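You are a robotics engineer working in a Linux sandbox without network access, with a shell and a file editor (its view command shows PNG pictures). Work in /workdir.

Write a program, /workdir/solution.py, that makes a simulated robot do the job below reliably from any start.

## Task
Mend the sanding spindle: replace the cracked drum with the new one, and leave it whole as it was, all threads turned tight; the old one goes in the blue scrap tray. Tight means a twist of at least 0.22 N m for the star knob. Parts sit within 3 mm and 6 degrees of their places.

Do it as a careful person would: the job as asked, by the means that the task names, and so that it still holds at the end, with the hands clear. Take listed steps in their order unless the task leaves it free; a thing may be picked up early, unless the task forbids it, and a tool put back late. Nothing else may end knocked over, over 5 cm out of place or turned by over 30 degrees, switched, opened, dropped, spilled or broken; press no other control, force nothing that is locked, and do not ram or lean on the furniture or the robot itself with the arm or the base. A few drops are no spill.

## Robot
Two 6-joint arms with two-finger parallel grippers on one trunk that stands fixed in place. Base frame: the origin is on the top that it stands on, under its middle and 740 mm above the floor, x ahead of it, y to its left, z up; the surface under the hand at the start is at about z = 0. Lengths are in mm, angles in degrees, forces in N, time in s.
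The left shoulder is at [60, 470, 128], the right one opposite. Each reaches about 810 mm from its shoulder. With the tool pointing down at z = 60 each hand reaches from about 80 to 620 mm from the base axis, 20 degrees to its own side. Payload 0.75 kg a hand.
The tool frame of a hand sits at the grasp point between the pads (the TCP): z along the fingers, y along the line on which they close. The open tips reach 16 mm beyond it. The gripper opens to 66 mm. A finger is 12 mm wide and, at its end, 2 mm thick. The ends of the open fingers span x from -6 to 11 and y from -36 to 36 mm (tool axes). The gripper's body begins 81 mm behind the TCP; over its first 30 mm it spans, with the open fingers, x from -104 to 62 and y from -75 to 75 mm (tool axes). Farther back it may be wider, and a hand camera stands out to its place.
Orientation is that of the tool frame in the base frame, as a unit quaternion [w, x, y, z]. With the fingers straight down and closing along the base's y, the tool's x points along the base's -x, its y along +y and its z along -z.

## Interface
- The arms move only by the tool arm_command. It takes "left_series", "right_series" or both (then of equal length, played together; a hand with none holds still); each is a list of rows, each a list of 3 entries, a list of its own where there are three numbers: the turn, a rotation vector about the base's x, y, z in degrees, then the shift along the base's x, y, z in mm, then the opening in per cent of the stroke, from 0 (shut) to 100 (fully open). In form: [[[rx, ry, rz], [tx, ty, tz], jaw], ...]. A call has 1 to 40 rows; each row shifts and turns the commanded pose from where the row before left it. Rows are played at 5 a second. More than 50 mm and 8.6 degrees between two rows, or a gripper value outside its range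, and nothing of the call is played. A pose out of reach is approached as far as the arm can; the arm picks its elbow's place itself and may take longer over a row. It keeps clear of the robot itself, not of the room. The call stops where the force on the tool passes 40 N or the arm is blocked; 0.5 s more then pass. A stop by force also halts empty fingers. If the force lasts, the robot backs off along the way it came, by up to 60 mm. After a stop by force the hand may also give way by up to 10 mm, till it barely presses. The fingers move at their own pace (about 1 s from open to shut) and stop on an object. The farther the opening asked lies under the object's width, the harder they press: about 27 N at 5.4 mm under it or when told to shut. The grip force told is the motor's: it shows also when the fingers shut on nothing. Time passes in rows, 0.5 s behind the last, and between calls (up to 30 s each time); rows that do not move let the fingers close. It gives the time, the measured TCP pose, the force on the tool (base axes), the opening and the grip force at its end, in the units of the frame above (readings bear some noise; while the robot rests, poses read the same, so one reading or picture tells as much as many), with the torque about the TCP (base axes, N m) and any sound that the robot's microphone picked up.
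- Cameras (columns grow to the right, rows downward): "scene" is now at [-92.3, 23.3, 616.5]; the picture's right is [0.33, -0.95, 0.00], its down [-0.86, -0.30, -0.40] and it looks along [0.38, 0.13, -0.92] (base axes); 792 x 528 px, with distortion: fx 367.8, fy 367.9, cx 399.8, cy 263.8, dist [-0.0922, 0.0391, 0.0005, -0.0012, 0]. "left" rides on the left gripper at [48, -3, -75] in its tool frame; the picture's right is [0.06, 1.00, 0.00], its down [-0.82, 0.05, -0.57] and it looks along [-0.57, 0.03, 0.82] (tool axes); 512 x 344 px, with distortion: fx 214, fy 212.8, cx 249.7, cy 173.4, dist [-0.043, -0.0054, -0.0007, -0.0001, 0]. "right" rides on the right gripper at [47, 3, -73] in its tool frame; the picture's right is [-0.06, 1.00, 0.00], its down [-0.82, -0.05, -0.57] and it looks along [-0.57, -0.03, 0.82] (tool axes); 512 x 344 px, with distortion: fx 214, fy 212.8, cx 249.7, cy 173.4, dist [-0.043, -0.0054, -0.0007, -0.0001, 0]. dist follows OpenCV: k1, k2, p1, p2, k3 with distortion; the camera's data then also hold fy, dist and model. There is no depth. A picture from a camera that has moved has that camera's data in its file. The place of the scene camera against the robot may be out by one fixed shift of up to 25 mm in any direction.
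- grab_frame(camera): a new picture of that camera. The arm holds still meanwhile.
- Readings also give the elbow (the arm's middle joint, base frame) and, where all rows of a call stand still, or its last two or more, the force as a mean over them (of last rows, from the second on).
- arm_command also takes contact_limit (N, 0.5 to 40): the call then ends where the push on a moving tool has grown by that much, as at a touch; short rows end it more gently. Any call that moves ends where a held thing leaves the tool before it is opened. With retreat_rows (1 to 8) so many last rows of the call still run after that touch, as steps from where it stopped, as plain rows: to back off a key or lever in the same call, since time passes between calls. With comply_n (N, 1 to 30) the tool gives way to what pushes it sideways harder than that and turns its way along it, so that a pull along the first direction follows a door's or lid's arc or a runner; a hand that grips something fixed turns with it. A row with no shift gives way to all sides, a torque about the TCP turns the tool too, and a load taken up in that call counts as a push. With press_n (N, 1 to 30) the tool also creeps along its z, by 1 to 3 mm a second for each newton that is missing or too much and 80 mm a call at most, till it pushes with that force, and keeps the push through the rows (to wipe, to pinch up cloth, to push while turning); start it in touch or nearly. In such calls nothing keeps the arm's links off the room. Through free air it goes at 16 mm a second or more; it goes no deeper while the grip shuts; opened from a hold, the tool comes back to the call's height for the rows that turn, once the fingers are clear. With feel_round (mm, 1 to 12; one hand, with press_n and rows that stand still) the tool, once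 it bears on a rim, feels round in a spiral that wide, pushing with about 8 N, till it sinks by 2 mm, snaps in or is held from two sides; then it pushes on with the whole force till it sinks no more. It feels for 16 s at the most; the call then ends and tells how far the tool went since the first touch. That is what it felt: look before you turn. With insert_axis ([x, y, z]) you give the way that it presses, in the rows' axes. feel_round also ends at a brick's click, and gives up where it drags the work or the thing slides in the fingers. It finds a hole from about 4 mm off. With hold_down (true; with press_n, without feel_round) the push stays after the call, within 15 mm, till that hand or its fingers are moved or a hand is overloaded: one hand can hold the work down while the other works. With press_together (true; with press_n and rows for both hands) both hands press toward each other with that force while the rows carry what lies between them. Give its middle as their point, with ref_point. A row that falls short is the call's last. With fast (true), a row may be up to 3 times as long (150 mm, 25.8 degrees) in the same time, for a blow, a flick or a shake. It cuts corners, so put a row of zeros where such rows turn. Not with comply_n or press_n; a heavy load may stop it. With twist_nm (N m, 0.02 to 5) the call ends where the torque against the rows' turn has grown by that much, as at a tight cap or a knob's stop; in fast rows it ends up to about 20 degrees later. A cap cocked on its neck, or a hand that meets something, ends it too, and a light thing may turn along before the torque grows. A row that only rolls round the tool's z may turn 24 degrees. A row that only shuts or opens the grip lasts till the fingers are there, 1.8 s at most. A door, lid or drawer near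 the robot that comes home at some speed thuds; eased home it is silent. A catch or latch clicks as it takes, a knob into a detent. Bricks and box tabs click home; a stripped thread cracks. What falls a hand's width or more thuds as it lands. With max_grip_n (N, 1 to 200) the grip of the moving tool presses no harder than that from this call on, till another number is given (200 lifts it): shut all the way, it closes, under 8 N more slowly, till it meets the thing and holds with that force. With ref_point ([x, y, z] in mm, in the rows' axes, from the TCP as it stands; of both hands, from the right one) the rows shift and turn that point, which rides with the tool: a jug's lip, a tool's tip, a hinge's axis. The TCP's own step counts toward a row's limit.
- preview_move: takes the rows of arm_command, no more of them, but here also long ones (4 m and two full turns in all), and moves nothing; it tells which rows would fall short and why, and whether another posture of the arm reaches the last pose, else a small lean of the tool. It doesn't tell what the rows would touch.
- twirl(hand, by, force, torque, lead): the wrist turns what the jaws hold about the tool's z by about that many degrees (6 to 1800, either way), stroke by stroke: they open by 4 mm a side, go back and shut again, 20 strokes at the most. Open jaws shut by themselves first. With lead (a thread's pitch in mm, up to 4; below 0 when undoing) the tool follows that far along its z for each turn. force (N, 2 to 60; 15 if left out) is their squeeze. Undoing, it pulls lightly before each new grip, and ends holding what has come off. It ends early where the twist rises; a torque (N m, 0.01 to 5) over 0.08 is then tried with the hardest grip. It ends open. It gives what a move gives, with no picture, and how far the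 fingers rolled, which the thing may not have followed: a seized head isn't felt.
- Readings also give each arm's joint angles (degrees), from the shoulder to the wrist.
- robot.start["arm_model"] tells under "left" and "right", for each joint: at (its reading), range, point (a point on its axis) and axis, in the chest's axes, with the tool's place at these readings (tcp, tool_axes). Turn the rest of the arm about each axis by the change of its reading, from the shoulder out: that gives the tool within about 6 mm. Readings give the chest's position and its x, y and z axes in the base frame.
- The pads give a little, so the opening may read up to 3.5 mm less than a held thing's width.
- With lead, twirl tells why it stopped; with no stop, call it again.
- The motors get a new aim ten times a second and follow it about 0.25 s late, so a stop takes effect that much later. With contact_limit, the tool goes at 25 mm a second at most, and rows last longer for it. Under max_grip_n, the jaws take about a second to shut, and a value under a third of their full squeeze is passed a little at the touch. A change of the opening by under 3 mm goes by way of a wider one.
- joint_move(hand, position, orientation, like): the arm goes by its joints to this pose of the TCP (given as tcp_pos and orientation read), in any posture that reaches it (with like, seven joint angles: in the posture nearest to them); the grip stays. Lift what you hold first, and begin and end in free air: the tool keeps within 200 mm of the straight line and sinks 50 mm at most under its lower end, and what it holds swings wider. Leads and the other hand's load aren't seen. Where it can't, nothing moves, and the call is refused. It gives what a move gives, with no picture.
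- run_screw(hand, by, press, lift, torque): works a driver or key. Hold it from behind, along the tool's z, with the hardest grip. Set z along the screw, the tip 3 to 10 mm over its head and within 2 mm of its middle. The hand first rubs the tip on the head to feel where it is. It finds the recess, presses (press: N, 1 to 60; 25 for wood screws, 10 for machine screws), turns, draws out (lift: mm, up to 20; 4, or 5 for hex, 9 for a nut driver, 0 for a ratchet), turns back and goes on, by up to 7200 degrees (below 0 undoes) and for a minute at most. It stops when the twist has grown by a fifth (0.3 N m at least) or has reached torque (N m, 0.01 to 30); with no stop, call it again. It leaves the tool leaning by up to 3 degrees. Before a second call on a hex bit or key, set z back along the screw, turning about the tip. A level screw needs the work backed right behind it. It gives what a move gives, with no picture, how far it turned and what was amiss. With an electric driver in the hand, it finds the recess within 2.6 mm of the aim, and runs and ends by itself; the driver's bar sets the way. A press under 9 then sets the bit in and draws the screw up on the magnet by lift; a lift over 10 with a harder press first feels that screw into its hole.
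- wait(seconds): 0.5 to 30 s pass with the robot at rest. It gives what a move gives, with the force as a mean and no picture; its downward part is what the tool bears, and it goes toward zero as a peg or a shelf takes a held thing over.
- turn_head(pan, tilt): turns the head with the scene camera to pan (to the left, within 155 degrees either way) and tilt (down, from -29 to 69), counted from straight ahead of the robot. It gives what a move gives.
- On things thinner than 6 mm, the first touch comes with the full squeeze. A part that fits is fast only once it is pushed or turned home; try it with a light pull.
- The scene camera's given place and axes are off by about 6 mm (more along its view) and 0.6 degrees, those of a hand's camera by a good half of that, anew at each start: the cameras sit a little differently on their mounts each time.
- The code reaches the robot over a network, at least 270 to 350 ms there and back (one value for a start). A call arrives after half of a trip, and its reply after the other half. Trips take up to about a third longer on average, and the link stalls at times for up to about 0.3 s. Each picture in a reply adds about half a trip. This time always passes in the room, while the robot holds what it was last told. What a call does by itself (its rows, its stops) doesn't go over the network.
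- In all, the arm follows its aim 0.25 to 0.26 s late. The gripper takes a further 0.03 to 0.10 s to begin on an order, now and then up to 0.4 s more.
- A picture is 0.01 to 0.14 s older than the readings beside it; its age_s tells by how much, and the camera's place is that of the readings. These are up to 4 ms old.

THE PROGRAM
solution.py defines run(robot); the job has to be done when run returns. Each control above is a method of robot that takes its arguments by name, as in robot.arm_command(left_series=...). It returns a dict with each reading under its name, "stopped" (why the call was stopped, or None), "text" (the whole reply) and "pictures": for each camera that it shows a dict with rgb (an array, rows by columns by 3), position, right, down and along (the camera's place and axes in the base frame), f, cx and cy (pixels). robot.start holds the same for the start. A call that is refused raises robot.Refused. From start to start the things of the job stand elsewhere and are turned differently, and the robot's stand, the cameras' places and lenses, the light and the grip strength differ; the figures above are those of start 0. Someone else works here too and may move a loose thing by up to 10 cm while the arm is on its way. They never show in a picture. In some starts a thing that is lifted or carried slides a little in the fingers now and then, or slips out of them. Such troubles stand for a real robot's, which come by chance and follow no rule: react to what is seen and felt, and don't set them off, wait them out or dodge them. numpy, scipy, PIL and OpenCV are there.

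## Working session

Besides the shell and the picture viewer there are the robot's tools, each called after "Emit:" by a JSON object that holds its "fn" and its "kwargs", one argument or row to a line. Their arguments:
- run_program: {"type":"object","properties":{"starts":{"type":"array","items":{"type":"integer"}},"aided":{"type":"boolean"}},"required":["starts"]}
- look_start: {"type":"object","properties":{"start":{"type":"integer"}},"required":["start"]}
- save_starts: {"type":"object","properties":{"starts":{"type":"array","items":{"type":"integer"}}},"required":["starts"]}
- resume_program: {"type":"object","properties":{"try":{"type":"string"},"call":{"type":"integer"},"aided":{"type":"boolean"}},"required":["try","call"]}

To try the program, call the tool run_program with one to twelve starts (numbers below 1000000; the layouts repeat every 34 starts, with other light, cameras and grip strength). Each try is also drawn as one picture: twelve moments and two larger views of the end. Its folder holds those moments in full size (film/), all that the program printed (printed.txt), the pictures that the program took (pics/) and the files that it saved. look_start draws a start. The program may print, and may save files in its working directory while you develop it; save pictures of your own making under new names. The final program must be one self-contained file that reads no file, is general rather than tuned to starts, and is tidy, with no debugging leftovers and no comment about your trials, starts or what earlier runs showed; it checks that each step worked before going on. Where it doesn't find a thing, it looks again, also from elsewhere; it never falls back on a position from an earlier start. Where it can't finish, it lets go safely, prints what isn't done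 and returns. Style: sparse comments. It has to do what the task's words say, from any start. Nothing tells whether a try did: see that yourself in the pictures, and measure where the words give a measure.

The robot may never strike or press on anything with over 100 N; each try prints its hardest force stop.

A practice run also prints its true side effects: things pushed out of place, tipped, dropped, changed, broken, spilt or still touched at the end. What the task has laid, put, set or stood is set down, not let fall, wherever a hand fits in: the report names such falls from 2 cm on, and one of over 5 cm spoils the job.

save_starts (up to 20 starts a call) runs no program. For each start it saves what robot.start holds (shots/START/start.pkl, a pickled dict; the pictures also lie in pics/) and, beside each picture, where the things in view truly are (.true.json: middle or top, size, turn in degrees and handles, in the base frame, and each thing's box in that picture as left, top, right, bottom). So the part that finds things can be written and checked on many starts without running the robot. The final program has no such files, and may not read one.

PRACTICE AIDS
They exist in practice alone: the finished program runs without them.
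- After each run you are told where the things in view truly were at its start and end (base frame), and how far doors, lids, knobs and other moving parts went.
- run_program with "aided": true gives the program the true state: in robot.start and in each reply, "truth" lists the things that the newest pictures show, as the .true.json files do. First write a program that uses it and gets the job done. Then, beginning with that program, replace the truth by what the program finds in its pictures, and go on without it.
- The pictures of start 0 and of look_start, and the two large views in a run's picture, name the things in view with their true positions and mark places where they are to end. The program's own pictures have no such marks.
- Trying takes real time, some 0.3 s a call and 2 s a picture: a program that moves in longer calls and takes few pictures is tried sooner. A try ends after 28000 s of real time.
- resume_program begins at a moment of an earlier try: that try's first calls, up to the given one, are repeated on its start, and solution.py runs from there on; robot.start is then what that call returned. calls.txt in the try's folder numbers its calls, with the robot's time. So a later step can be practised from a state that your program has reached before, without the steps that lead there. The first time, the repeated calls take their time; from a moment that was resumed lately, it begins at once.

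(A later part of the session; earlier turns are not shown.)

```bash
cd /workdir && wc -l src/*.py && cat build.sh && cat src/a_vision.py
```

```text
  442 src/a_vision.py
  219 src/b_arm.py
  588 src/c_job.py
    8 src/x_exp.py
   17 src/y_resume.py
   44 src/z_dev.py
 1318 total
#!/bin/bash
cd /workdir
if [ "$1" = final ]; then cat src/a_vision.py src/b_arm.py src/c_job.py | grep -v '#DEV' > solution.py
else cat src/a_vision.py src/b_arm.py src/c_job.py src/z_dev.py $@ > solution.py; fi
python3 -m py_compile solution.py && wc -l solution.py
"""Replaces the cracked drum of the sanding spindle. Lengths in mm, angles in degrees."""
from collections import namedtuple
from contextlib import suppress

import cv2
import numpy as np
from numpy.linalg import inv, norm
from scipy import ndimage
from scipy.spatial.transform import Rotation

X, Y, UP = np.eye(3)
DOWN = np.diag([-1., 1., -1.])

# rim: where the outline that shows begins; grasp: TCP over the foot; seat: the foot on the spindle.
Part = namedtuple('Part', 'name radius rim height grasp seat lobes tint')
KNOB = Part('star knob', 17.9, 8, 24, 23, 111, 6, ((.25, 2), (-.25, .45), (.45, 9)))
WASHER = Part('clamp washer', 22, 13, 13, 21, 98, 0, ((.35, 2), (-.16, .04), (-.3, -.025)))
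SLEEVE = Part('sanding sleeve', 21.3, 0, 79, 58, 22, 0, ((-1, .6), (.27, 9), (-.3, .45)))
OLD_DRUM = Part('cracked drum', 18.9, 0, 76, 56, 22, 0, ((.12, .95), (.055, .27), (.03, .35)))
NEW_DRUM = Part('new drum', 18.9, 0, 76, 56, 22, 0, ((-1, .42), (-.2, .17), (-.35, .2)))
BLACK = ((-1, .2), (-9, 9), (-9, 9))
RED = ((.12, .7), (.45, 9), (-.3, .4))
BLUE = ((.15, 1.2), (-2, -.25), (-2, -.3))
PANEL = ((.3, .75), (-.15, .05), (-.2, .02))

BORE = 7.
PLATE_HALF, PLATE_TOP, RING_RADIUS, STUD_TOP = np.array([72., 92.]), 18., 41.45, 124.
SCREWS = np.array([[60, 80, 0], [60, -80, 0], [-60, -80, 0], [-60, 80, 0.]]) + PLATE_TOP * UP
TRAY_HALF, TRAY_TOP, TRAY_FLOOR = np.array([55., 75.]), 35., 4.
PAGE_HALF, PAGE_HEIGHT, PAGE_LEAN = 210., 303., 29.
TABLE = np.array([[-50., -580.], [510., 580.]])


def unit(v):
    return v / (norm(v, axis=-1, keepdims=True) + 1e-12)


def wrap(angle):
    return (angle + 180) % 360 - 180


def turn(vector):
    return Rotation.from_rotvec(vector, degrees=True).as_matrix()


def rotvec(R):
    return Rotation.from_matrix(R).as_rotvec(degrees=True)


def swing(a, b):
    """The shortest rotation vector that turns direction a into b."""
    axis = np.cross(a, b)
    return unit(axis) * np.degrees(np.arctan2(norm(axis), a @ b))


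def pose(R=np.eye(3), p=(0, 0, 0)):
    T = np.eye(4)
    T[:3, :3], T[:3, 3] = R, p
    return T


def apply(T, points):
    return np.asarray(points, float) @ T[:3, :3].T + T[:3, 3]


def nudge(T, x):
    return pose(turn(x[:3]) @ T[:3, :3], T[:3, 3] + x[3:6])


def offset(A, B):
    """The nudge that takes A to B."""
    return np.r_[rotvec(B[:3, :3] @ A[:3, :3].T), B[:3, 3] - A[:3, 3]]


def raised(T, dz):
    return pose(T[:3, :3], T[:3, 3] + dz * UP)


def heading(degrees):
    a = np.radians(degrees)
    return np.stack([np.cos(a), np.sin(a), 0 * a], -1)


def grid(*axes):
    return np.stack(np.meshgrid(*axes, indexing='ij'), -1).reshape(-1, len(axes)).astype(float)


def solve(misfit, x, doubt, tolerance=1.):
    """Robust least squares; doubt is how far each unknown is expected to lie from zero."""
    for _ in range(5):
        r = misfit(x)
        if not len(r):
            break
        J = np.stack([misfit(x + step) - r for step in 1e-3 * np.eye(len(x))], 1) / 1e-3
        weighted = J.T / (1 + (r / max(tolerance, 1.5 * np.median(abs(r)))) ** 2)
        x = x - np.linalg.solve(weighted @ J + np.diag(doubt ** -2.), weighted @ r + x / doubt ** 2)
    return x, misfit(x)


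class View:
    """A picture with its camera. Colours are judged against the table's."""

    def __init__(self, picture):
        self.rgb = np.asarray(picture['rgb'])[..., :3].astype(np.float32)
        self.grey = self.rgb.mean(2)
        self.redness = (self.rgb[..., 0] - self.rgb[..., 1]) / (self.rgb[..., 0] + self.rgb[..., 1] + 20)
        u, _, v = np.linalg.svd(np.array([picture['right'], picture['down'], picture['along']], float).T)
        self.given = pose(u @ v, picture['position'])
        self.T = self.given.copy()
        self.K = np.array([[picture['f'], 0, picture['cx']],
                           [0, picture.get('fy', picture['f']), picture['cy']], [0, 0, 1.]])
        self.dist = np.array(picture.get('dist', [0] * 5), float)
        self.size = np.array(self.grey.shape[::-1])
        self.white, self.tints, self.on_plate = None, {}, False

    @property
    def eye(self):
        return self.T[:3, 3]

    def project(self, points, T=None):
        T = self.T if T is None else T
        q = (np.asarray(points, float) - T[:3, 3]) @ T[:3, :3]
        depth = np.maximum(q[..., 2], 1e-3)
        x, y = q[..., 0] / depth, q[..., 1] / depth
        k1, k2, p1, p2, k3 = self.dist
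        r = np.minimum(x * x + y * y, 3.2)
        gain = 1 + r * (k1 + r * (k2 + r * k3))
        u = x * gain + 2 * p1 * x * y + p2 * (r + 2 * x * x)
        v = y * gain + 2 * p2 * x * y + p1 * (r + 2 * y * y)
        return np.stack([self.K[0, 0] * u + self.K[0, 2], self.K[1, 1] * v + self.K[1, 2]], -1)

    def on_level(self, uv, z):
        flat = cv2.undistortPointsIter(np.asarray(uv, float).reshape(-1, 1, 2), self.K, self.dist,
                                       None, None, (3, 30, 1e-9)).reshape(-1, 2)
        rays = np.c_[flat, np.ones(len(flat))] @ self.T[:3, :3].T
        return self.eye + rays * (z - self.eye[2]) / np.minimum(rays[:, 2:], -1e-3)

    def inside(self, uv, margin=2):
        return ((uv >= margin) & (uv <= self.size - 1 - margin)).all(-1)

    def sample(self, image, uv, order=cv2.INTER_LINEAR):
        flat = np.clip(uv, -1e4, 1e4).astype(np.float32).reshape(-1, 2)
        rows = np.pad(flat, ((0, -len(flat) % 1024), (0, 0))).reshape(-1, 1024, 2)
        values = cv2.remap(image, rows, None, order, borderMode=cv2.BORDER_REPLICATE)
        return values.reshape(-1, *image.shape[2:])[:len(flat)].reshape(*uv.shape[:-1], *image.shape[2:])

    def plan(self, image, centre, half, step):
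        g = np.arange(-half, half + 1e-6, step)
        points = grid(g, g, [0]).reshape(len(g), len(g), 3) + centre
        uv = self.project(points)
        return self.sample(image, uv, cv2.INTER_CUBIC), points, self.inside(uv, 0)

    def table_colour(self):
        uv = self.project(grid(np.arange(-30, 300, 8), np.arange(-380, 380, 8), [0]))
        c = self.sample(self.rgb, uv[self.inside(uv)])
        return np.median(c[c.sum(1) > .7 * np.percentile(c.sum(1), 90)], 0)

    def tint(self, ranges):
        """How well each pixel meets the ranges of brightness, log(red/green) and log(green/blue)."""
        r, g, b = np.moveaxis((cv2.GaussianBlur(self.rgb, (0, 0), .7) + 4) / (self.white + 4), 2, 0)
        match = 1
        for value, (low, high), soft in zip((g, np.log(r / g), np.log(g / b)), ranges, (.1, .05, .04)):
            match = match * np.clip(.5 + np.minimum(value - low, high - value) / soft, 0, 1)
        return match.astype(np.float32)

    def shows(self, part):
        """The part's colour, with the sleeve's black inside taken as its own."""
        if part not in self.tints:
            tint = self.tint(part.tint)
            if part is SLEEVE:
                within = cv2.morphologyEx(tint, cv2.MORPH_CLOSE, np.ones((121, 121), np.uint8))
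                tint = np.maximum(tint, within * self.tint(BLACK))
            self.tints[part] = tint
        return self.tints[part]

    def normals(self, points, along, out, T=None):
        uv = self.project(points, T)
        n = unit((self.project(points + .1 * along, T) - uv)[:, ::-1] * [1, -1])
        return uv, n * np.sign((n * (self.project(points + .1 * out, T) - uv)).sum(1))[:, None]

    def edges(self, image, uv, normals, reach, weight=None):
        """The strongest step of the image along each normal, and its strength."""
        t = np.arange(-reach - 1.5, reach + 1.51, .25)
        line = uv[:, None] + normals[:, None] * t[:, None]
        slope = 4 * ndimage.gaussian_filter1d(self.sample(image, line, cv2.INTER_CUBIC), 3, axis=1, order=1)
        slope = norm(slope, axis=2) if image.ndim == 3 else slope
        peak = (slope >= np.roll(slope, 1, 1)) & (slope >= np.roll(slope, -1, 1))
        merit = slope * peak
        if weight is not None:
            step = 2.5 * normals[:, None]
            merit = merit * (self.sample(weight, line - step) - self.sample(weight, line + step) > .4)
        i, k = np.arange(len(uv)), merit[:, 6:-6].argmax(1) + 6
        found = uv + normals * (t[k] + .25 * vertex(*(slope[i, k + d] for d in (-1, 0, 1))))[:, None]
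        return found, merit[i, k] * self.inside(found, 3)


def vertex(a, b, c):
    return np.clip(.5 * (a - c) / np.minimum(a - 2 * b + c, -1e-9), -1, 1)


def disc(radius, half, step):
    g = np.arange(-half, half + 1e-6, step)
    return np.clip((radius - np.hypot(*np.meshgrid(g, g))) / step + .5, 0, 1).astype(np.float32)


def find_ring(view, centre, half):
    """The best place for the plate's red ring within half of centre, and its score."""
    red, points, seen = view.plan(view.redness, np.r_[centre[:2], PLATE_TOP], half + 56, 2)
    ring, beyond = disc(41, 56, 2) - disc(29, 56, 2), disc(56, 56, 2) - disc(46, 56, 2)
    mask = (np.clip((red - .12) / .1, 0, 1) * seen).astype(np.float32)
    score = cv2.filter2D(mask, -1, ring / ring.sum() - beyond / beyond.sum())[28:-28, 28:-28]
    i, j = np.unravel_index(score.argmax(), score.shape)
    return points[i + 28, j + 28], score[i, j]


def find_screws(view, places, reach):
    """The indices and pixels of the screw heads that show near the given places."""
    head = ndimage.gaussian_filter(1 - .6 * disc(5, 9, .5) + .3 * disc(2, 9, .5), 1.5)
    indices, pixels = [], []
    for k, place in enumerate(places):
        grey, points, seen = view.plan(view.grey, place, reach + 9, .5)
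        score = cv2.matchTemplate(grey, head, cv2.TM_CCOEFF_NORMED)
        score[~ndimage.minimum_filter(seen, 23)[18:-18, 18:-18]] = -1
        i, j = np.unravel_index(score.argmax(), score.shape)
        if score[i, j] > .7 and 0 < min(i, j) and max(i, j) < len(score) - 1 \
                and score[i - 1:i + 2, j - 1:j + 2].min() > 0:
            shift = [vertex(*score[i - 1:i + 2, j]), vertex(*score[i, j - 1:j + 2]), 0]
            indices.append(k)
            pixels.append(view.project(points[i + 18, j + 18] + .5 * np.array(shift)))
    return indices, np.reshape(pixels, (-1, 2))


def fit_plate(view, plate, spread):
    """Corrects the camera's pose by the plate's ring and screws; spread is the pose's doubt before."""
    before, centre = view.T.copy(), apply(plate, PLATE_TOP * UP)
    seen, score = find_ring(view, centre, max(12, 2 * spread[1]))
    if score < .2:
        return False
    view.T[:3, 3] += centre - seen
    out = heading(np.arange(0, 360, 5.))
    ring, screws = centre + RING_RADIUS * out, apply(plate, SCREWS)
    for reach, screw_reach in ((6, 12), (3, 10), (2, 4)):
        uv, n = view.normals(ring, np.cross(UP, out), out)
        edge, strength = view.edges(-view.redness, uv, n, reach)
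        ok = (strength > .02) & (view.sample(view.redness, edge - 2.5 * n) > .15) \
            & (view.sample(view.redness, edge + 2.5 * n) < .15) & (view.sample(view.grey, edge + 3 * n) > 60)
        which, pixels = find_screws(view, screws, screw_reach)

        def misfit(x):
            T = nudge(before, x)
            return np.r_[((view.project(ring, T) - edge) * n).sum(1)[ok] / .5,
                         (view.project(screws[which], T) - pixels).ravel() / .25]
        x, rest = solve(misfit, offset(before, view.T), np.repeat(spread, 3), 3 * reach)
        view.T = nudge(before, x)
    good = ok.sum() >= (24 if which else 40) and (spread[0] < 1 or len(which) > 1) and np.median(abs(rest)) < 1
    if not good:
        view.T = before
    return good


def fit_mount(view, given):
    """The hand camera's pose in the tool frame, from the outline of the open fingers."""
    points, along, out = [], [], []
    sides = (([8.94, 33, 16], [-9.96, 0, 0], [0, -1, 0], np.linspace(.25, .75, 6)),
             ([-1.02, 33, 16], [-5.13, 0, -30], [0, -1, 0], np.linspace(.1, 1, 12)),
             ([8.94, 34.31, 16], [5.85, 13.55, -30], [1, 0, 1], np.linspace(.08, .8, 12)))
    for mirror in (np.array([1., -1, 1]), np.ones(3)):
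        for start, run, normal, shares in sides:
            points += [(start + share * np.array(run)) * mirror for share in shares]
            along += [unit(run * mirror)] * len(shares)
            out += [normal * mirror] * len(shares)
    points, along, out = np.array(points), np.array(along), np.array(out)
    T, dark = given.copy(), np.clip(view.grey, 0, 90)
    shifts = grid(*[np.arange(-13.2, 13.3, 1.2)] * 3)
    uv, n = view.project(points - shifts[:, None], T), view.normals(points, along, out, T)[1]
    T[:3, 3] += shifts[(view.sample(dark, uv + 2 * n) - view.sample(dark, uv - 2 * n)).mean(1).argmax()]
    for reach in (4, 3, 2):
        uv, n = view.normals(points, along, out, T)
        edge, strength = view.edges(view.grey, uv, n, reach)
        ok = (strength > 8) & (view.sample(view.grey, edge - 2.5 * n) < 70) \
            & (view.sample(view.grey, edge + 2.5 * n) > 90)

        def misfit(x):
            return ((view.project(points - x, given) - edge) * n).sum(1)[ok] / .3
        T[:3, 3] = given[:3, 3] + solve(misfit, (T - given)[:3, 3], np.full(3, 4.), 1.5)[0]
    return T, ok.mean()


def outline(eye, part, foot, axis, arcs=16, sides=10):
    """Points of a part's silhouette, their radial directions and which end (-1, 1) or side (0) they are on."""
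    foot, axis = foot[..., None, :], axis[..., None, :]
    rise = ((eye - foot) * axis).sum(-1, keepdims=True)
    across = eye - foot - rise * axis
    front = unit(across)
    limit = np.arccos(np.minimum(part.radius / (norm(across, axis=-1, keepdims=True) + 1e-9), 1))
    k = ((np.arange(arcs) + .5) / arcs * 2 - 1)[:, None]
    near, far, flank = limit * k, np.pi + (np.pi - limit) * k, limit * np.repeat([1, -1], sides)[:, None]
    angle = np.concatenate([np.where(rise > part.rim, near, far), np.where(rise < part.height, near, far), flank], -2)
    radial = np.cos(angle) * front + np.sin(angle) * np.cross(axis, front)
    share = np.r_[np.zeros(arcs), np.ones(arcs), np.tile((np.arange(sides) + .5) / sides, 2)][:, None]
    points = foot + part.radius * radial + axis * (part.rim + share * (part.height - part.rim))
    return points, radial, np.repeat([-1, 1, 0], [arcs, arcs, 2 * sides])


def colour_score(view, part, feet, axes):
    """For each pose: the part's colour just inside its outline less that just outside."""
    tint = view.shows(part)
    uv = view.project(outline(view.eye, part, feet, axes, 7, 3 if part.height > 30 else 0)[0])
    spoke = uv - uv.mean(-2, keepdims=True)
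    inner = view.sample(tint, uv - .12 * spoke) + view.sample(tint, uv - .35 * spoke)
    outer = view.sample(tint, uv + .08 * spoke + 2 * unit(spoke)) + view.sample(tint, uv + .3 * spoke)
    return ((inner - outer) * view.inside(uv)).mean(-1) / 2


def edge_score(view, part, feet, axes):
    """For each pose: how much of the outline lies on an edge of the picture."""
    uv = view.project(outline(view.eye, part, feet, axes, 14, 5 if part.height > 30 else 0)[0])
    step = 1.5 * unit(uv - uv.mean(-2, keepdims=True))
    shade = np.log(cv2.GaussianBlur(view.rgb, (0, 0), .8) + 15)
    change = norm(view.sample(shade, uv + step) - view.sample(shade, uv - step), axis=-1)
    return (np.tanh(change / .2) * view.inside(uv)).mean(-1)


def washer_score(view, feet, axes):
    """For each pose: a rim and a hole with an even, grey face between them."""
    rim, hole = (edge_score(view, WASHER._replace(radius=r), feet, axes) for r in (WASHER.radius, BORE))
    uv = view.project(np.concatenate([outline(view.eye, WASHER._replace(radius=r), feet, axes, 6, 0)[0]
                                      for r in (11.5, 18)], -2))
    face = view.sample(view.grey, uv)
    even = np.clip(1.4 - 4 * face.std(-1) / (face.mean(-1) + 1), 0, 1)
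    grey = np.minimum(1, .6 + view.sample(view.shows(WASHER), uv).mean(-1))
    return (.55 * rim + .45 * hole) * even * grey


def match(view, part, feet, axes):
    """For each pose: how much it looks like the part, from 0 to 1."""
    if part is WASHER:
        return washer_score(view, feet, axes)
    return .75 * colour_score(view, part, feet, axes) + .25 * edge_score(view, part, feet, axes)


def fit_part(view, part, T, prior, spread):
    """Refines the pose T of a part by its edges; spread is the doubt of prior, in prior's own axes.

    Returns the pose and the share of the outline that agrees with it."""
    light = 255 * (view.rgb / 255) ** 2
    x = np.r_[offset(np.eye(4), inv(prior) @ T), 0, 0]
    doubt = np.r_[spread, [3 if part.lobes else .01] * 2]
    tolerance = 2 if part.lobes else 1
    for reach in (3, 2, 2) if part is WASHER else (5, 4, 2 + tolerance):
        T = prior @ nudge(np.eye(4), x)
        points, radial, end = outline(view.eye, part, T[:3, 3], T[:3, 2], 24, 12 if part.height > 30 else 0)
        if part is WASHER:
            hole = outline(view.eye, part._replace(radius=BORE), T[:3, 3], T[:3, 2], 8, 0)
            points, radial, end = (np.concatenate(pair) for pair in zip((points, radial, end), hole))
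        local, spokes = apply(inv(T), points), radial @ T[:3, :3]
        angle = part.lobes * np.arctan2(spokes[:, 1], spokes[:, 0])
        wave = np.c_[np.cos(angle), np.sin(angle)]

        def placed(x):
            return apply(prior @ nudge(np.eye(4), x), local + spokes * (wave @ x[6:])[:, None])
        along = np.where(end[:, None] == 0, T[:3, 2], np.cross(T[:3, 2], radial))
        uv, n = view.normals(placed(x), along, points - apply(T, .5 * (part.rim + part.height) * UP))
        edge, strength = view.edges(light, uv, n, reach, None if part is WASHER else view.shows(part))
        ok = strength > 1.5

        def misfit(x):
            return ((view.project(placed(x)) - edge) * n).sum(1)[ok] / .7
        x, rest = solve(misfit, x, doubt, tolerance)
    view.dbg = (edge[ok], uv, rest * .7, x)  #DEV
    return prior @ nudge(np.eye(4), x), (abs(rest) < 1.5 * tolerance).sum() / len(ok)


def fit_near(view, part, prior, spread):
    """Finds a part within about twice the spread of the prior pose."""
    def steps(doubt, step):
        return np.arange(-(2 * doubt // step), 2 * doubt // step + 1) * step
    tips = grid(steps(spread[0], 3), steps(spread[1], 3), [0])
    shifts = grid(steps(spread[3], 1.2), steps(spread[4], 1.2), steps(spread[5], 2))
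    axes = np.repeat(turn(tips)[:, :, 2], len(shifts), 0)
    moves = np.c_[np.repeat(tips, len(shifts), 0), np.tile(shifts, (len(tips), 1))]
    feet = moves[:, 3:] + min(part.grasp, part.height - 5) * (UP - axes)
    score = match(view, part, apply(prior, feet), axes @ prior[:3, :3].T) - .007 * ((moves / spread) ** 2).sum(1)
    k = score.argmax()
    return fit_part(view, part, prior @ pose(turn(moves[k, :3]), feet[k]), prior, spread)


def blobs(mask, smallest):
    _, labels, stats, centres = cv2.connectedComponentsWithStats(mask.astype(np.uint8))
    order = [k for k in np.argsort(-stats[:, 4]) if k and stats[k, 4] >= smallest]
    return [(labels == k, centres[k]) for k in order]


def find_plate(view):
    """The plate's pose; the camera's height is corrected by the plate's size."""
    before = view.T.copy()
    rings = [find_ring(view, centre, 60) for centre in grid(np.arange(60, 421, 120), np.arange(-360, 361, 120))]
    for centre, score in sorted(rings, key=lambda ring: -ring[1])[:4]:
        plates = [pose(turn(yaw * UP), centre * [1, 1, 0]) for yaw in range(-90, 90, 4)]
        plate = max(plates, key=lambda T: len(find_screws(view, apply(T, SCREWS), 7)[0]))
        which, pixels = find_screws(view, apply(plate, SCREWS), 7)
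        if len(which) < 3:
            continue
        seen, model = (p[:, 0] + 1j * p[:, 1] for p in (view.on_level(pixels, PLATE_TOP), SCREWS[which]))
        plate[:3, :3] = turn(UP * np.angle(np.vdot(model - model.mean(), seen - seen.mean()), deg=True))
        if fit_plate(view, plate, (.5, 15)):
            shift = (before[:3, 3] - view.eye) * [1, 1, 0]
            plate[:3, 3] += shift
            view.T[:3, 3] += shift
            return plate
    return None


def find_tray(view):
    for mask, _ in blobs(view.tint(BLUE) > .5, 500)[:1]:
        border = max(cv2.findContours(mask.astype(np.uint8), cv2.RETR_EXTERNAL, cv2.CHAIN_APPROX_NONE)[0], key=len)
        rim = view.on_level(border, .8 * TRAY_TOP)[:, :2].astype(np.float32)
        centre, sides, yaw = cv2.minAreaRect(rim)
        if (abs(np.sort(sides) - 2 * TRAY_HALF) < 25).all():
            return pose(turn(UP * (yaw + 90 * (sides[0] > sides[1]))), [*centre, 0])
    return None


def find_leaflet(view):
    """The page's frame (x into it, y to the left, z up along it), from the view from above printed on it."""
    def on_page(left, up):
        return np.c_[0 * left, left, up]
    around = heading(np.arange(0, 360, 15.))
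    square = around / abs(around).max(1, keepdims=True)
    ring = on_page(24 * around[:, 0], 24 * around[:, 1])
    inner, outer = (on_page((65.5 + d) * square[:, 0], (52 + d) * square[:, 1]) for d in (-2.5, 2.5))
    red, panel, mark = view.tint(RED), view.tint(PANEL), np.array([0, -127, 67.])
    best, page = 1.2, None
    for _, centre in blobs(view.tint(KNOB.tint) > .5, 20):
        for yaw in range(-45, 46):
            R = turn(yaw * UP) @ turn(PAGE_LEAN * Y)
            T = pose(R, view.on_level(centre, (R @ mark)[2])[0] - R @ mark)
            a, b, c = (view.sample(image, view.project(apply(T, mark + p))).mean()
                       for image, p in ((red, ring), (panel, inner), (panel, outer)))
            if a + b - c > best:
                best, page = a + b - c, T
    return page
```

```bash
cd /workdir && cat src/b_arm.py
```

```text
OPEN = 100.
CRUISE = 200.
REACH, WRIST = 592., 200.


class Unfinished(Exception):
    """The job cannot go on."""


class Setback(Exception):
    """A step failed and may be tried again."""


def tool_at(point, yaw, lean=0.):
    """The tool pointing down, turned about the vertical and leaning about its closing axis."""
    return pose(turn(yaw * UP) @ DOWN @ turn(lean * Y), point)


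def gripper_points():
    fingers = [[4 + x * (8 + .2 * d), y * (36 + .45 * d), 16 - d]
               for d in (0, 12, 25, 45, 70) for x in (-1, 1) for y in (-1, 1)]
    body = grid(np.linspace(-104, 62, 8), np.linspace(-75, 75, 7), [-81, -111])
    return np.r_[fingers, body, grid([40, 68], [-20, 0, 20], [-64, -90])]


GRIPPER = gripper_points()


class Arm:
    """One arm. Poses are in the frame fixed by the plate; error leads there from the readings."""

    def __init__(self, job, name):
        start = job.robot.start
        self.job, self.name = job, name
        self.side = 1 if name == 'left' else -1
        self.shoulder = np.add(start['chest position'], start['arm_model'][name]['point'][1])
        self.rest = tool_at([200, 330 * self.side, 290], 0)
        self.note(start)
        self.aim, self.error, self.jaw = self.read.copy(), np.zeros(6), OPEN
        self.given_mount = inv(self.read) @ View(start['pictures'][name]).given
        self.mount, self.white, self.fixed = self.given_mount, None, False
        self.part = self.held = self.span = None

    def note(self, reply):
        w, x, y, z = reply[self.name + '_orientation']
        self.read = pose(Rotation.from_quat([x, y, z, w]).as_matrix(), reply[self.name + '_tcp_pos'])
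        self.width = reply[self.name + '_grip_width']
        self.force = np.array(reply[self.name + '_contact_force'])
        self.moment = np.array(reply[self.name + '_moment'])

    @property
    def tool(self):
        return nudge(self.read, self.error)

    @property
    def load(self):
        return self.tool @ self.held

    def azimuth(self, point):
        dx, dy = (point - self.shoulder)[:2]
        return np.degrees(np.arctan2(dy, dx))

    def split(self, T):
        """Position, tilt and yaw, with the yaw unwrapped the way the wrist rolls."""
        tilt, azimuth = swing(-UP, T[:3, 2]), self.azimuth(T[:3, 3])
        yaw = rotvec(turn(tilt).T @ T[:3, :3] @ DOWN)[2]
        return np.r_[T[:3, 3], tilt[:2], azimuth + wrap(yaw - azimuth)]

    def reaches(self, T):
        wrist = apply(T, -WRIST * UP) - self.shoulder
        roll = wrap(self.split(T)[5] - self.azimuth(wrist + self.shoulder))
        return norm(wrist) < REACH and norm(wrist[:2]) > 120 and abs(roll) < 162

    def rows(self, goals, step):
        rows, here = [], self.aim
        for goal in goals:
            goal = pose(turn(self.error[:3]).T @ goal[:3, :3], goal[:3, 3] - self.error[3:])
            a, b = self.split(here), self.split(goal)
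            count = int(max(1, np.ceil(1.3 * max(norm((b - a)[:3]) / step, norm((b - a)[3:]) / 8.2))))
            t = np.arange(1, count + 1) / count
            for x in a + np.outer(t - .25 * np.sin(2 * np.pi * t) / (2 * np.pi), b - a):
                there = pose(turn([*x[3:5], 0]) @ turn(x[5] * UP) @ DOWN, x[:3])
                rows.append(offset(here, there))
                here = there
        return rows

    def series(self, rows):
        return {self.name + '_series': [[row[:3].tolist(), row[3:].tolist(), self.jaw] for row in rows]}

    def play(self, rows, **options):
        """Plays the rows and tells whether they were stopped."""
        stopped = None
        for first in range(0, len(rows), 40):
            stopped = self.job.call('arm_command', **self.series(rows[first:first + 40]), **options)['stopped']
            for row in rows[first:first + 40]:
                self.aim = nudge(self.aim, row)
            if stopped or 'press_n' in options:
                self.aim = self.read.copy()
            if self.part and stopped:
                self.job.call('wait', seconds=.8)
            if self.part and self.width < self.span - 3.5:
                part, self.part = self.part, None
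                self.job.places[part] = None
                raise Setback(f'the {part.name} slipped out of the fingers')
            if stopped:
                break
        return bool(stopped)

    def can_pass(self, *goals):
        rows = self.rows(goals, 100)
        return len(rows) <= 40 and self.name + ' hand would fall short' not in \
            self.job.call('preview_move', **self.series(rows))

    def move(self, *goals, step=35, settle=False, **options):
        """settle adds a dying spiral, which shakes the joints' friction out."""
        rows = self.rows(goals, step)
        if settle:
            phase, size = np.arange(16) * np.pi / 2, np.linspace(5.5, .3, 16)[:, None]
            spiral = size * np.c_[np.cos(phase), np.sin(phase), 1.2 * np.cos(phase + 1)]
            rows += list(np.c_[np.zeros((17, 3)), np.diff(spiral, axis=0, prepend=0, append=0)])
        stopped = self.play(rows, **options)
        if settle:
            self.aim = self.read.copy()
        return stopped

    def shift(self, by, step=8, **options):
        count = int(max(1, np.ceil(norm(by) / step)))
        return self.play([np.r_[0, 0, 0, by / count]] * count, **options)

    def roll(self, angle, rise=0., rate=23, **options):
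        """Rolls the wrist, anticlockwise from above."""
        count = int(max(1, np.ceil(abs(angle) / rate)))
        return self.play([np.r_[-self.aim[:3, 2] * angle, 0, 0, rise] / count] * count, **options)

    def grip(self, jaw):
        if jaw != self.jaw:
            self.jaw = float(jaw)
            self.play([np.zeros(6)])

    def take(self, part, place):
        """Notes that the fingers have shut on the part, which centres it; its top is the end nearer the hand."""
        held = inv(self.tool) @ place
        if held[2, 2] > 0:
            held = held @ pose(DOWN, part.height * UP)
        z = unit(held[:3, 2] * [1, 0, 1])
        self.part, self.span = part, self.width
        self.held = pose(np.c_[np.cross(Y, z), Y, z], held[:3, 3] * [1, 0, 1])

    def lower(self, goal, beyond=0.):
        """Steers down to the goal, or to the touch up to beyond under it, and tells how far over it it ends.

        Each go begins blind, as the joints' friction reads like a touch while it builds up."""
        blind, start = True, self.tool[2, 3]
        for _ in range(24):
            miss = offset(self.tool, goal)
            if beyond - miss[5] < 1.2:
                break
            blind = blind and -miss[5] > 3
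            drop = min(13, 3 - miss[5]) if blind else min(18, beyond - miss[5])
            count = int(np.ceil(drop / 4.5))
            step = np.r_[.7 * miss[:2], 0, .7 * miss[3:5], -drop] / count
            blind = self.play([step] * count, **({} if blind else dict(contact_limit=6)))
            if blind:
                if self.tool[2, 3] < goal[2, 3] + 3 or start - self.tool[2, 3] < 2.5:
                    break
                start = self.tool[2, 3]
        return self.tool[2, 3] - goal[2, 3]

    def rise(self, z):
        """Goes straight up to at least z."""
        for _ in range(3):
            if self.tool[2, 3] >= z:
                return
            if self.shift((z - self.tool[2, 3] + 12) * UP, 12):
                break
        raise Setback(f'the {self.name} hand was held back')

    def route(self, goal):
        """Up to the cruising height, across, and down. Near the trunk the hand keeps its attitude."""
        start = self.tool
        ends = [raised(T, max(0, CRUISE - T[2, 3])) for T in (start, goal)]
        change = self.split(start) - self.split(goal)
        if norm(change[:2]) < 25 and norm(change[3:5]) < 8 and abs(change[5]) < 20:
            return [goal]
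        hubs = [pose(T[:3, :3], [170, 190 * self.side, CRUISE]) for T in ends if norm(T[:2, 3]) < 160]
        return [ends[0], *hubs, ends[1], goal]

    def travel(self, goal, settle=False):
        if self.move(*self.route(goal), settle=settle) or norm(offset(self.tool, goal)[3:]) > 22:
            self.aim = self.read.copy()
            raise Setback(f'the {self.name} arm was held up on its way')

    def look(self):
        view = View(self.job.call('grab_frame', camera=self.name)['pictures'][self.name])
        self.read = view.given @ inv(self.given_mount)
        view.T, view.white = self.tool @ self.mount, self.white
        return view

    def calibrate(self):
        """Finds how the camera sits on the hand, and the table's colour in it."""
        best = 0
        for yaw in (0, 35, 70):
            self.move(tool_at(self.rest[:3, 3], -yaw * self.side))
            view = self.look()
            mount, quality = fit_mount(view, self.given_mount)
            if quality > best:
                best, self.mount, self.white = quality, mount, view.table_colour()
            if best > .85:
                break

    def fix(self):
        """Looks, and corrects the error of the readings by the plate if that is in view."""
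        view = self.look()
        view.on_plate = fit_plate(view, self.job.plate, (.5, 3) if self.fixed else (4, 25))
        if view.on_plate:
            self.error, self.fixed = offset(self.read, view.T @ inv(self.mount)), True
        return view
```

```bash
cd /workdir && sed -n 1,420p src/c_job.py
```

```text
ORDER = [NEW_DRUM, SLEEVE, WASHER, KNOB]
LEAD, THREAD_START = 1.5 / 360, 120.
ROLL = 140.
TWIST, LEAST_TWIST = .42, .32


class Job:
    """stack holds the parts on the spindle from below, places the poses of loose ones (None: not known)."""

    def __init__(self, robot):
        self.robot = robot
        self.arms = self.left, self.right = Arm(self, 'left'), Arm(self, 'right')
        self.plate = self.tray = self.page = None
        self.stack, self.places = [OLD_DRUM, SLEEVE, WASHER, KNOB], {NEW_DRUM: None}
        self.knob_height, self.twist = KNOB.seat, 0.

    def call(self, name, **arguments):
        reply = getattr(self.robot, name)(**arguments)
        if 'left_tcp_pos' in reply:
            for arm in self.arms:
                arm.note(reply)
        return reply

    def on_axis(self, z):
        return self.plate[:3, 3] + z * UP

    # Looking

    def scene(self, pan=0, tilt=69):
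        self.call('turn_head', pan=pan, tilt=tilt)
        view = View(self.call('grab_frame', camera='scene')['pictures']['scene'])
        view.white = view.table_colour()
        view.on_plate = self.plate is not None and fit_plate(view, self.plate, (.5, 15))
        return view

    def survey(self):
        for pan, tilt in ((0, 69), (-20, 62), (20, 62), (0, 50)):
            view = self.scene(pan, tilt)
            self.plate = find_plate(view) if self.plate is None else self.plate
            if self.plate is not None:
                self.tray = find_tray(view) if self.tray is None else self.tray
                self.page = find_leaflet(view) if self.page is None else self.page
                self.update(view, NEW_DRUM)
                if self.tray is not None and self.page is not None:
                    return
        if self.plate is None or self.tray is None:
            raise Unfinished(f'the {"spindle" if self.plate is None else "scrap tray"} was not found')

    def ground(self, points):
        """The height of what things would stand on at these points."""
        level = np.zeros(len(points))
        for T, half, top in ((self.plate, PLATE_HALF, PLATE_TOP), (self.tray, TRAY_HALF, TRAY_FLOOR)):
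            if T is not None:
                level[(abs(apply(inv(T), points)[:, :2]) < half).all(1)] = top
        return level

    def hidden(self, eye, points):
        """Whether the points lie behind the leaflet, whose print looks like the parts."""
        if self.page is None:
            return np.zeros(len(points), bool)
        eye, points = apply(inv(self.page), eye), apply(inv(self.page), points)
        hit = eye + (points - eye) * (eye[0] / (eye[0] - points[:, :1] + 1e-9))
        return (points[:, 0] * eye[0] < 0) & (abs(hit[:, 1]) < PAGE_HALF + 5) & (hit[:, 2] < PAGE_HEIGHT)

    def locate(self, view, part, near=None, within=130):
        """The pose of a part that stands or lies loose in this view, or None."""
        stride, margin, least = (2, 21, .25) if part is WASHER else (3, 1, .5)
        mask = ndimage.binary_fill_holes(ndimage.maximum_filter(view.shows(part) > least, margin))
        pixels = np.argwhere(mask[::stride, ::stride])[:, ::-1] * stride
        ways = [(UP, (part.rim + part.height) / 2, (part.rim + part.height) / 2)]
        if part.height > 30:
            ways += [(axis, part.height / 2, part.radius) for axis in heading(np.arange(0, 180, 15.))]
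        taken = [(self.plate[:2, 3], 32), ((0, 0), 62)] + [(arm.shoulder[:2], 120) for arm in self.arms]
        best, found = .6, None
        for axis, along, rise in ways if len(pixels) else ():
            for level in (0, TRAY_FLOOR, PLATE_TOP):
                middles = view.on_level(pixels, level + rise)
                flat = middles[:, :2]
                ok = (flat > TABLE[0]).all(1) & (flat < TABLE[1]).all(1) & (self.ground(middles) == level)
                ok &= (unit(view.eye - middles)[:, 2] > .45) & ~self.hidden(view.eye, middles)
                for centre, radius in taken:
                    ok &= norm(flat - centre, axis=1) > radius
                if near is not None:
                    ok &= norm(flat - near[:2], axis=1) < within
                if ok.any():
                    feet = middles[ok] - axis * along
                    score = match(view, part, feet, axis) - (0 if axis is UP else .06)
                    if score.max() > best:
                        best, found = score.max(), pose(turn(swing(UP, axis)), feet[score.argmax()])
        if found is None:
            return None
        upright = found[2, 2] > .9
        if not upright:
            found[:3, :3] = np.c_[UP, np.cross(found[:3, 2], UP), found[:3, 2]]
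        spread = [.3, .3, .1, 5, 5, 1.5] if upright else [8, .3, .1, 1.5, 5, 5]
        found, quality = fit_part(view, part, found, found, spread)
        self.note('locate', part.name, found[:3, 3], found[:3, 2], best, quality)  #DEV
        return found if best + quality > (.9 if part is OLD_DRUM else 1.33) else None

    def middle(self, part):
        return apply(self.places[part], part.height / 2 * UP)

    def scrapped(self):
        return self.places.get(OLD_DRUM) is not None and \
            (abs(apply(inv(self.tray), self.middle(OLD_DRUM))) < [*TRAY_HALF - 12, 50]).all()

    def update(self, view, wanted=None):
        """Notes where loose parts are now (only the wanted one if the view is inexact); tells whether it shows."""
        seen = False
        for part, place in self.places.items():
            if view.on_plate or part is wanted:
                found = self.locate(view, part, None if place is None else self.middle(part))
                if found is not None:
                    self.places[part], seen = found, seen or part is wanted
        return seen

    def on_spindle(self, view, part):
        """Whether the part's colour shows where it would sit. The washer mirrors, but it hides the drum."""
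        if part is WASHER:
            return SLEEVE in self.stack and not self.on_spindle(view, self.stack[0])
        if part is SLEEVE:
            dx, dy, _ = view.eye - self.on_axis(0)
            around = part.radius * heading(np.degrees(np.arctan2(dy, dx)) + np.arange(-40, 41, 10))
            points = np.concatenate([self.on_axis(z) + around for z in (55, 65, 75)])
        else:
            points = self.on_axis(part.seat + part.height) + 12.5 * heading(np.arange(0, 360, 15.))
        share = view.sample(view.tint(part.tint), view.project(points)).mean()
        self.note('on_spindle', part.name, share)  #DEV
        return share > .5

    def overlook(self, arm):
        """A view of the spindle from the empty hand."""
        self.withdraw(self.other(arm))
        arm.travel(tool_at(self.on_axis(CRUISE) + [-20, 60 * arm.side, 0], -30 * arm.side))
        arm.grip(OPEN)
        return arm.fix()

    def search(self, part):
        """Looks for a part on the spindle, with the head, then with the hands from several places."""
        if self.on_spindle(self.overlook(self.hand_for(part)), part):
            self.stack.append(part)
            del self.places[part]
            return
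        for arm in self.arms:
            self.withdraw(arm)
        for pan, tilt in ((0, 69), (-35, 69), (35, 69)):
            if self.update(self.scene(pan, tilt), part):
                return
        for arm in (self.right, self.left):
            self.withdraw(self.other(arm))
            for x, y, yaw in ((180, 40, 0), (200, 200, 0), (200, 200, 90), (200, 200, 180),
                              (260, 330, 0), (260, 330, -60)):
                arm.travel(tool_at([x, y * arm.side, 220], -yaw * arm.side))
                if self.update(arm.fix(), part):
                    return
        raise Unfinished(f'the {part.name} was not found')

    def inspect(self, arm, view):
        """Measures how the held part sits in the fingers."""
        for spread in ([1, 2, .1, 1.5, .7, 2], [1, 9, .1, 4, .7, 7]):
            found, quality = fit_near(view, arm.part, arm.load, spread)
            self.note('inspect', arm.part.name, offset(np.eye(4), inv(arm.load) @ found), quality)  #DEV
            if quality > .5:
                arm.held = inv(arm.tool) @ found
                return True
        return False

    # Planning

    def other(self, arm):
        return self.left if arm is self.right else self.right

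    def hand_for(self, part):
        """The arm on the tray's side takes the cracked drum, the other one all else."""
        near_tray = self.left if self.tray[1, 3] > self.plate[1, 3] else self.right
        return near_tray if part is OLD_DRUM else self.other(near_tray)

    def clearance(self, points, but=None):
        """How far the points are from everything that stands on the table."""
        posts = [((0, 0), 30, 900), ((0, 0), 56, 45)]
        if but != 'spindle':
            posts.append((self.plate[:2, 3], 24, 145 if KNOB in self.stack else 126))
        for arm in self.arms:
            posts += [(arm.shoulder[:2], 115, 25), (arm.shoulder[:2], 75, 190)]
        for part, T in self.places.items():
            if T is not None and part is not but:
                ends = apply(T, np.outer([.2, .5, .8], part.height * UP))
                top = part.height if T[2, 2] > .9 else 2 * part.radius
                posts += [(end[:2], part.radius + 2, top + self.ground(ends)[1]) for end in ends]
        gaps = [np.maximum(norm(points[:, :2] - centre, axis=1) - radius, points[:, 2] - top)
                for centre, radius, top in posts]
        gaps.append(np.maximum((abs(apply(inv(self.plate), points)[:, :2]) - PLATE_HALF).max(1),
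                               points[:, 2] - PLATE_TOP + 8))
        wall = abs((abs(apply(inv(self.tray), points)[:, :2]) - TRAY_HALF + 2).max(1)) - 2
        gaps.append(np.maximum(wall, points[:, 2] - TRAY_TOP))
        if self.page is not None:
            q = apply(inv(self.page), points)
            gaps.append(np.max([-q[:, 0], abs(q[:, 1]) - PAGE_HALF, q[:, 2] - PAGE_HEIGHT], 0))
        return np.min(gaps, 0)

    def choose(self, arm, options, but=None):
        """The cheapest of the (cost, tool pose) options that is free and in reach, or None."""
        ranked = []
        for cost, T in options:
            if arm.reaches(T) and arm.reaches(raised(T, CRUISE - T[2, 3])):
                points = apply(T, GRIPPER)
                gap = min(self.clearance(points, but).min(), points[:, 2].min() + 25)
                if gap > 3:
                    ranked.append((cost + 3 * max(0, 25 - gap), T))
        for _, T in sorted(ranked, key=lambda option: option[0])[:40]:
            if arm.can_pass(*arm.route(T)):
                return T
        return None

    def yaws(self, point):
        """Yaws with their cost: least where the hand's camera faces the plate."""
        dx, dy = self.plate[:2, 3] - point[:2]
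        liked = np.degrees(np.arctan2(dy, dx)) if np.hypot(dx, dy) > 30 else 0
        return [(.1 * abs(wrap(yaw - liked)), yaw) for yaw in range(-180, 180, 10)]

    def grasps(self, part, place):
        """Options for taking a part. One that lies is taken at a slant, so that it can be stood up."""
        if place[2, 2] > .9:
            point = apply(place, part.grasp * UP)
            leans = (0, 15, -15, 25, -25, 35, -35) if part.height > 30 else (0, 12, -12, 24, -24)
            options = [(cost + 3 * abs(lean) + 20 * (lean < 0), tool_at(point, yaw, lean))
                       for lean in leans for cost, yaw in self.yaws(point)]
        else:
            along = np.degrees(np.arctan2(place[1, 2], place[0, 2]))
            options = [(20 * (way > 0), tool_at(apply(place, (part.height / 2 + 12 * end) * UP) + 2 * UP,
                                                along + 180 * (end != way), 45 * way))
                       for end in (1, -1) for way in (1, -1)]
        return [(cost, T @ pose(p=-3 * X)) for cost, T in options]

    def holds(self, arm, foot):
        """Options for holding the part in the hand upright, with its foot there."""
        return [(cost, pose(turn(yaw * UP), foot) @ inv(arm.held)) for cost, yaw in self.yaws(foot)]

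    def free_spots(self, arm):
        """Places on the bare table, best first, with room for the hand and in reach of the arm to come."""
        spots = grid(np.arange(40, 281, 12), np.arange(-420, 421, 12), [0])
        away = norm(spots - self.plate[:3, 3], axis=1)
        merit = np.minimum(self.clearance(spots), 65) - .08 * away - 100 * (self.ground(spots) > 0) \
            - np.maximum(0, 165 - norm(spots, axis=1)) - .5 * np.maximum(0, 165 - away)
        for hand in (arm, self.hand_for(arm.part)):
            reach = norm(spots[:, :2] - hand.shoulder[:2], axis=1)
            merit -= .5 * np.maximum(0, 215 - reach) + .4 * np.maximum(0, reach - 480)
        return spots[np.argsort(-merit)[:60:5]]

    # Handling

    def withdraw(self, arm):
        if norm(offset(arm.tool, arm.rest)[3:]) > 25:
            arm.travel(arm.rest)
        if not arm.part:
            arm.grip(OPEN)

    def assign(self, part, place, but):
        """The arm that is to take a part, and its grasp."""
        for arm in (self.hand_for(part), self.other(self.hand_for(part))):
            self.withdraw(self.other(arm))
            if not arm.fixed:
                self.overlook(arm)
            T = self.choose(arm, self.grasps(part, place), but)
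            if T is not None:
                return arm, T
        raise Unfinished(f'the {part.name} is out of reach')

    def centre_over(self, arm, goal):
        """Brings the tool to rest at the goal, checked against the plate."""
        arm.travel(goal, settle=True)
        for _ in range(3):
            arm.fix()
            miss = offset(arm.tool, goal)
            if norm(miss[3:5]) < 1.5 and abs(miss[5]) < 4 and norm(miss[:3]) < 1.3:
                break
            arm.move(goal, settle=True)

    @staticmethod
    def close_on(arm, part):
        arm.grip(0)
        if not -5 < arm.width - 2 * part.radius < 4:
            raise Setback(f'the fingers missed the {part.name}')

    @staticmethod
    def release(arm):
        arm.part = None
        arm.grip(OPEN)

    def take_off(self, part):
        """Lifts the outermost part off the spindle."""
        place = pose(p=self.on_axis(part.seat))
        arm, T = self.assign(part, place, 'spindle')
        self.centre_over(arm, raised(T, STUD_TOP + 26 - T[2, 3]))
        if arm.lower(T) > 4:
            raise Setback(f'the fingers did not get down to the {part.name}')
        self.close_on(arm, part)
        self.stack.remove(part)
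        arm.take(part, place)
        arm.rise(arm.tool[2, 3] + STUD_TOP + 18 - part.seat)

    def pick(self, part):
        """Takes a loose part, looking at it again on the way."""
        place = self.places[part]
        arm, T = self.assign(part, place, part)
        upright = place[2, 2] > .9
        top = place[2, 3] + (part.height if upright else part.radius)
        for height, settle in ((CRUISE - 30, False), (top + 32, True)):
            hover = T if upright else tool_at(T[:3, 3], arm.split(T)[5])
            arm.travel(raised(hover, height - T[2, 3]), settle)
            before = self.middle(part)
            if not self.update(arm.fix(), part):
                self.places[part] = None
                raise Setback(f'the {part.name} is no longer where it was')
            moved = self.middle(part) - before
            if norm(moved[:2]) > 14 or abs(self.places[part][:3, 2] @ place[:3, 2]) < .98:
                return
            T = nudge(T, np.r_[0, 0, 0, moved])
        if not upright or norm(offset(arm.tool, T)[3:5]) > 1.5:
            arm.move(raised(T, height - T[2, 3]), settle=True)
        if arm.lower(T) > 6:
            raise Setback(f'the fingers did not get down to the {part.name}')
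        self.close_on(arm, part)
        arm.take(part, self.places.pop(part))
        arm.rise(arm.tool[2, 3] + 25)

    def set_down(self, arm, spots):
        """Stands the held part on the first of the spots that the arm can reach; tells whether there is one."""
        part = arm.part
        T = next((T for T in (self.choose(arm, self.holds(arm, spot)) for spot in spots) if T is not None), None)
        if T is None:
            return False
        place = T @ arm.held
        arm.travel(raised(T, 45))
        self.inspect(arm, arm.fix())
        T = place @ inv(arm.held)
        arm.move(raised(T, 30), step=8)
        if abs(arm.lower(T, 25)) > 20:
            arm.rise(T[2, 3] + 50)
            raise Setback(f'the {part.name} found no ground')
        self.places[part] = pose(p=[*arm.load[:2, 3], place[2, 3]])
        self.release(arm)
        arm.rise(place[2, 3] + part.height + 40)
        self.update(arm.fix(), part)
        return True

    def scrap(self, arm):
        for pan in (0, 20 * np.sign(self.tray[1, 3])):
            tray = find_tray(self.scene(pan))
            if tray is not None:
                self.tray = tray
                break
        return self.set_down(arm, [apply(self.tray, [0, y, TRAY_FLOOR]) for y in (0, -25, 25)])

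    def present(self, arm, place):
        """Brings the held part to rest at this pose, by what the camera shows."""
        arm.travel(place @ inv(arm.held), settle=True)
        for tries_left in range(5, -1, -1):
            self.inspect(arm, arm.fix())
            miss = offset(arm.load, place)
            self.note('present', miss)  #DEV
            if norm(miss[3:5]) < 1.2 and norm(miss[:2]) < 1.2 or not tries_left:
                break
            arm.move(place @ inv(arm.held), settle=True)

    def put_on(self, arm):
        """Slides the held part down the spindle; tells whether the arm can get it there."""
        part = arm.part
        z = THREAD_START if part is KNOB else part.seat
        if arm.held[2, 2] > (-.99 if part is KNOB else -.93) or part is KNOB and arm is not self.hand_for(KNOB):
            return False
        options = self.holds(arm, self.on_axis(STUD_TOP + 14))
        if part is KNOB:
            options = [(-cost, T) for cost, T in options]
        T = self.choose(arm, options, 'spindle')
        if T is None:
            return False
        above = T @ arm.held
        seat = raised(above, z - above[2, 3])
        self.present(arm, above)
        short = arm.lower(seat @ inv(arm.held), 15)
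        self.note('down', short)  #DEV
        if short > 4:
            self.inspect(arm, arm.fix())
        if arm.load[2, 3] > z + 4:
            arm.play([np.zeros(6)] * 3, press_n=8, feel_round=4)
            short = arm.lower(seat @ inv(arm.held), 15)
            self.note('down', short)  #DEV
            if short > 8:
                arm.rise(T[2, 3])
                raise Setback(f'the {part.name} did not go on')
        self.peek(arm)  #DEV
        if part is KNOB and not self.start_thread(arm):
            arm.rise(T[2, 3])
            raise Setback('the thread did not catch')
        self.release(arm)
        self.stack.append(part)
        arm.rise(STUD_TOP + 30)
        if not self.on_spindle(self.overlook(arm), part):
            self.places[self.stack.pop()] = None
            raise Setback(f'the {part.name} is not on the spindle')
        return True

    def deliver(self, arm):
        """Takes the held part where it belongs now, or else stands it on the table."""
        self.inspect(arm, arm.fix())
        due = self.stack + [arm.part] == ORDER[:len(self.stack) + 1]
        if not (arm.part is OLD_DRUM and self.scrap(arm) or due and self.put_on(arm)
                or self.set_down(arm, self.free_spots(arm))):
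            raise Unfinished(f'there is no place for the {arm.part.name}')

    # The thread

    def knob_grasp(self, arm, roll):
        """The tool round the knob, with the wrist rolled that far from its middle."""
        point = self.on_axis(self.knob_height + KNOB.grasp + 2)
        return tool_at(point, arm.azimuth(point) + roll)
```

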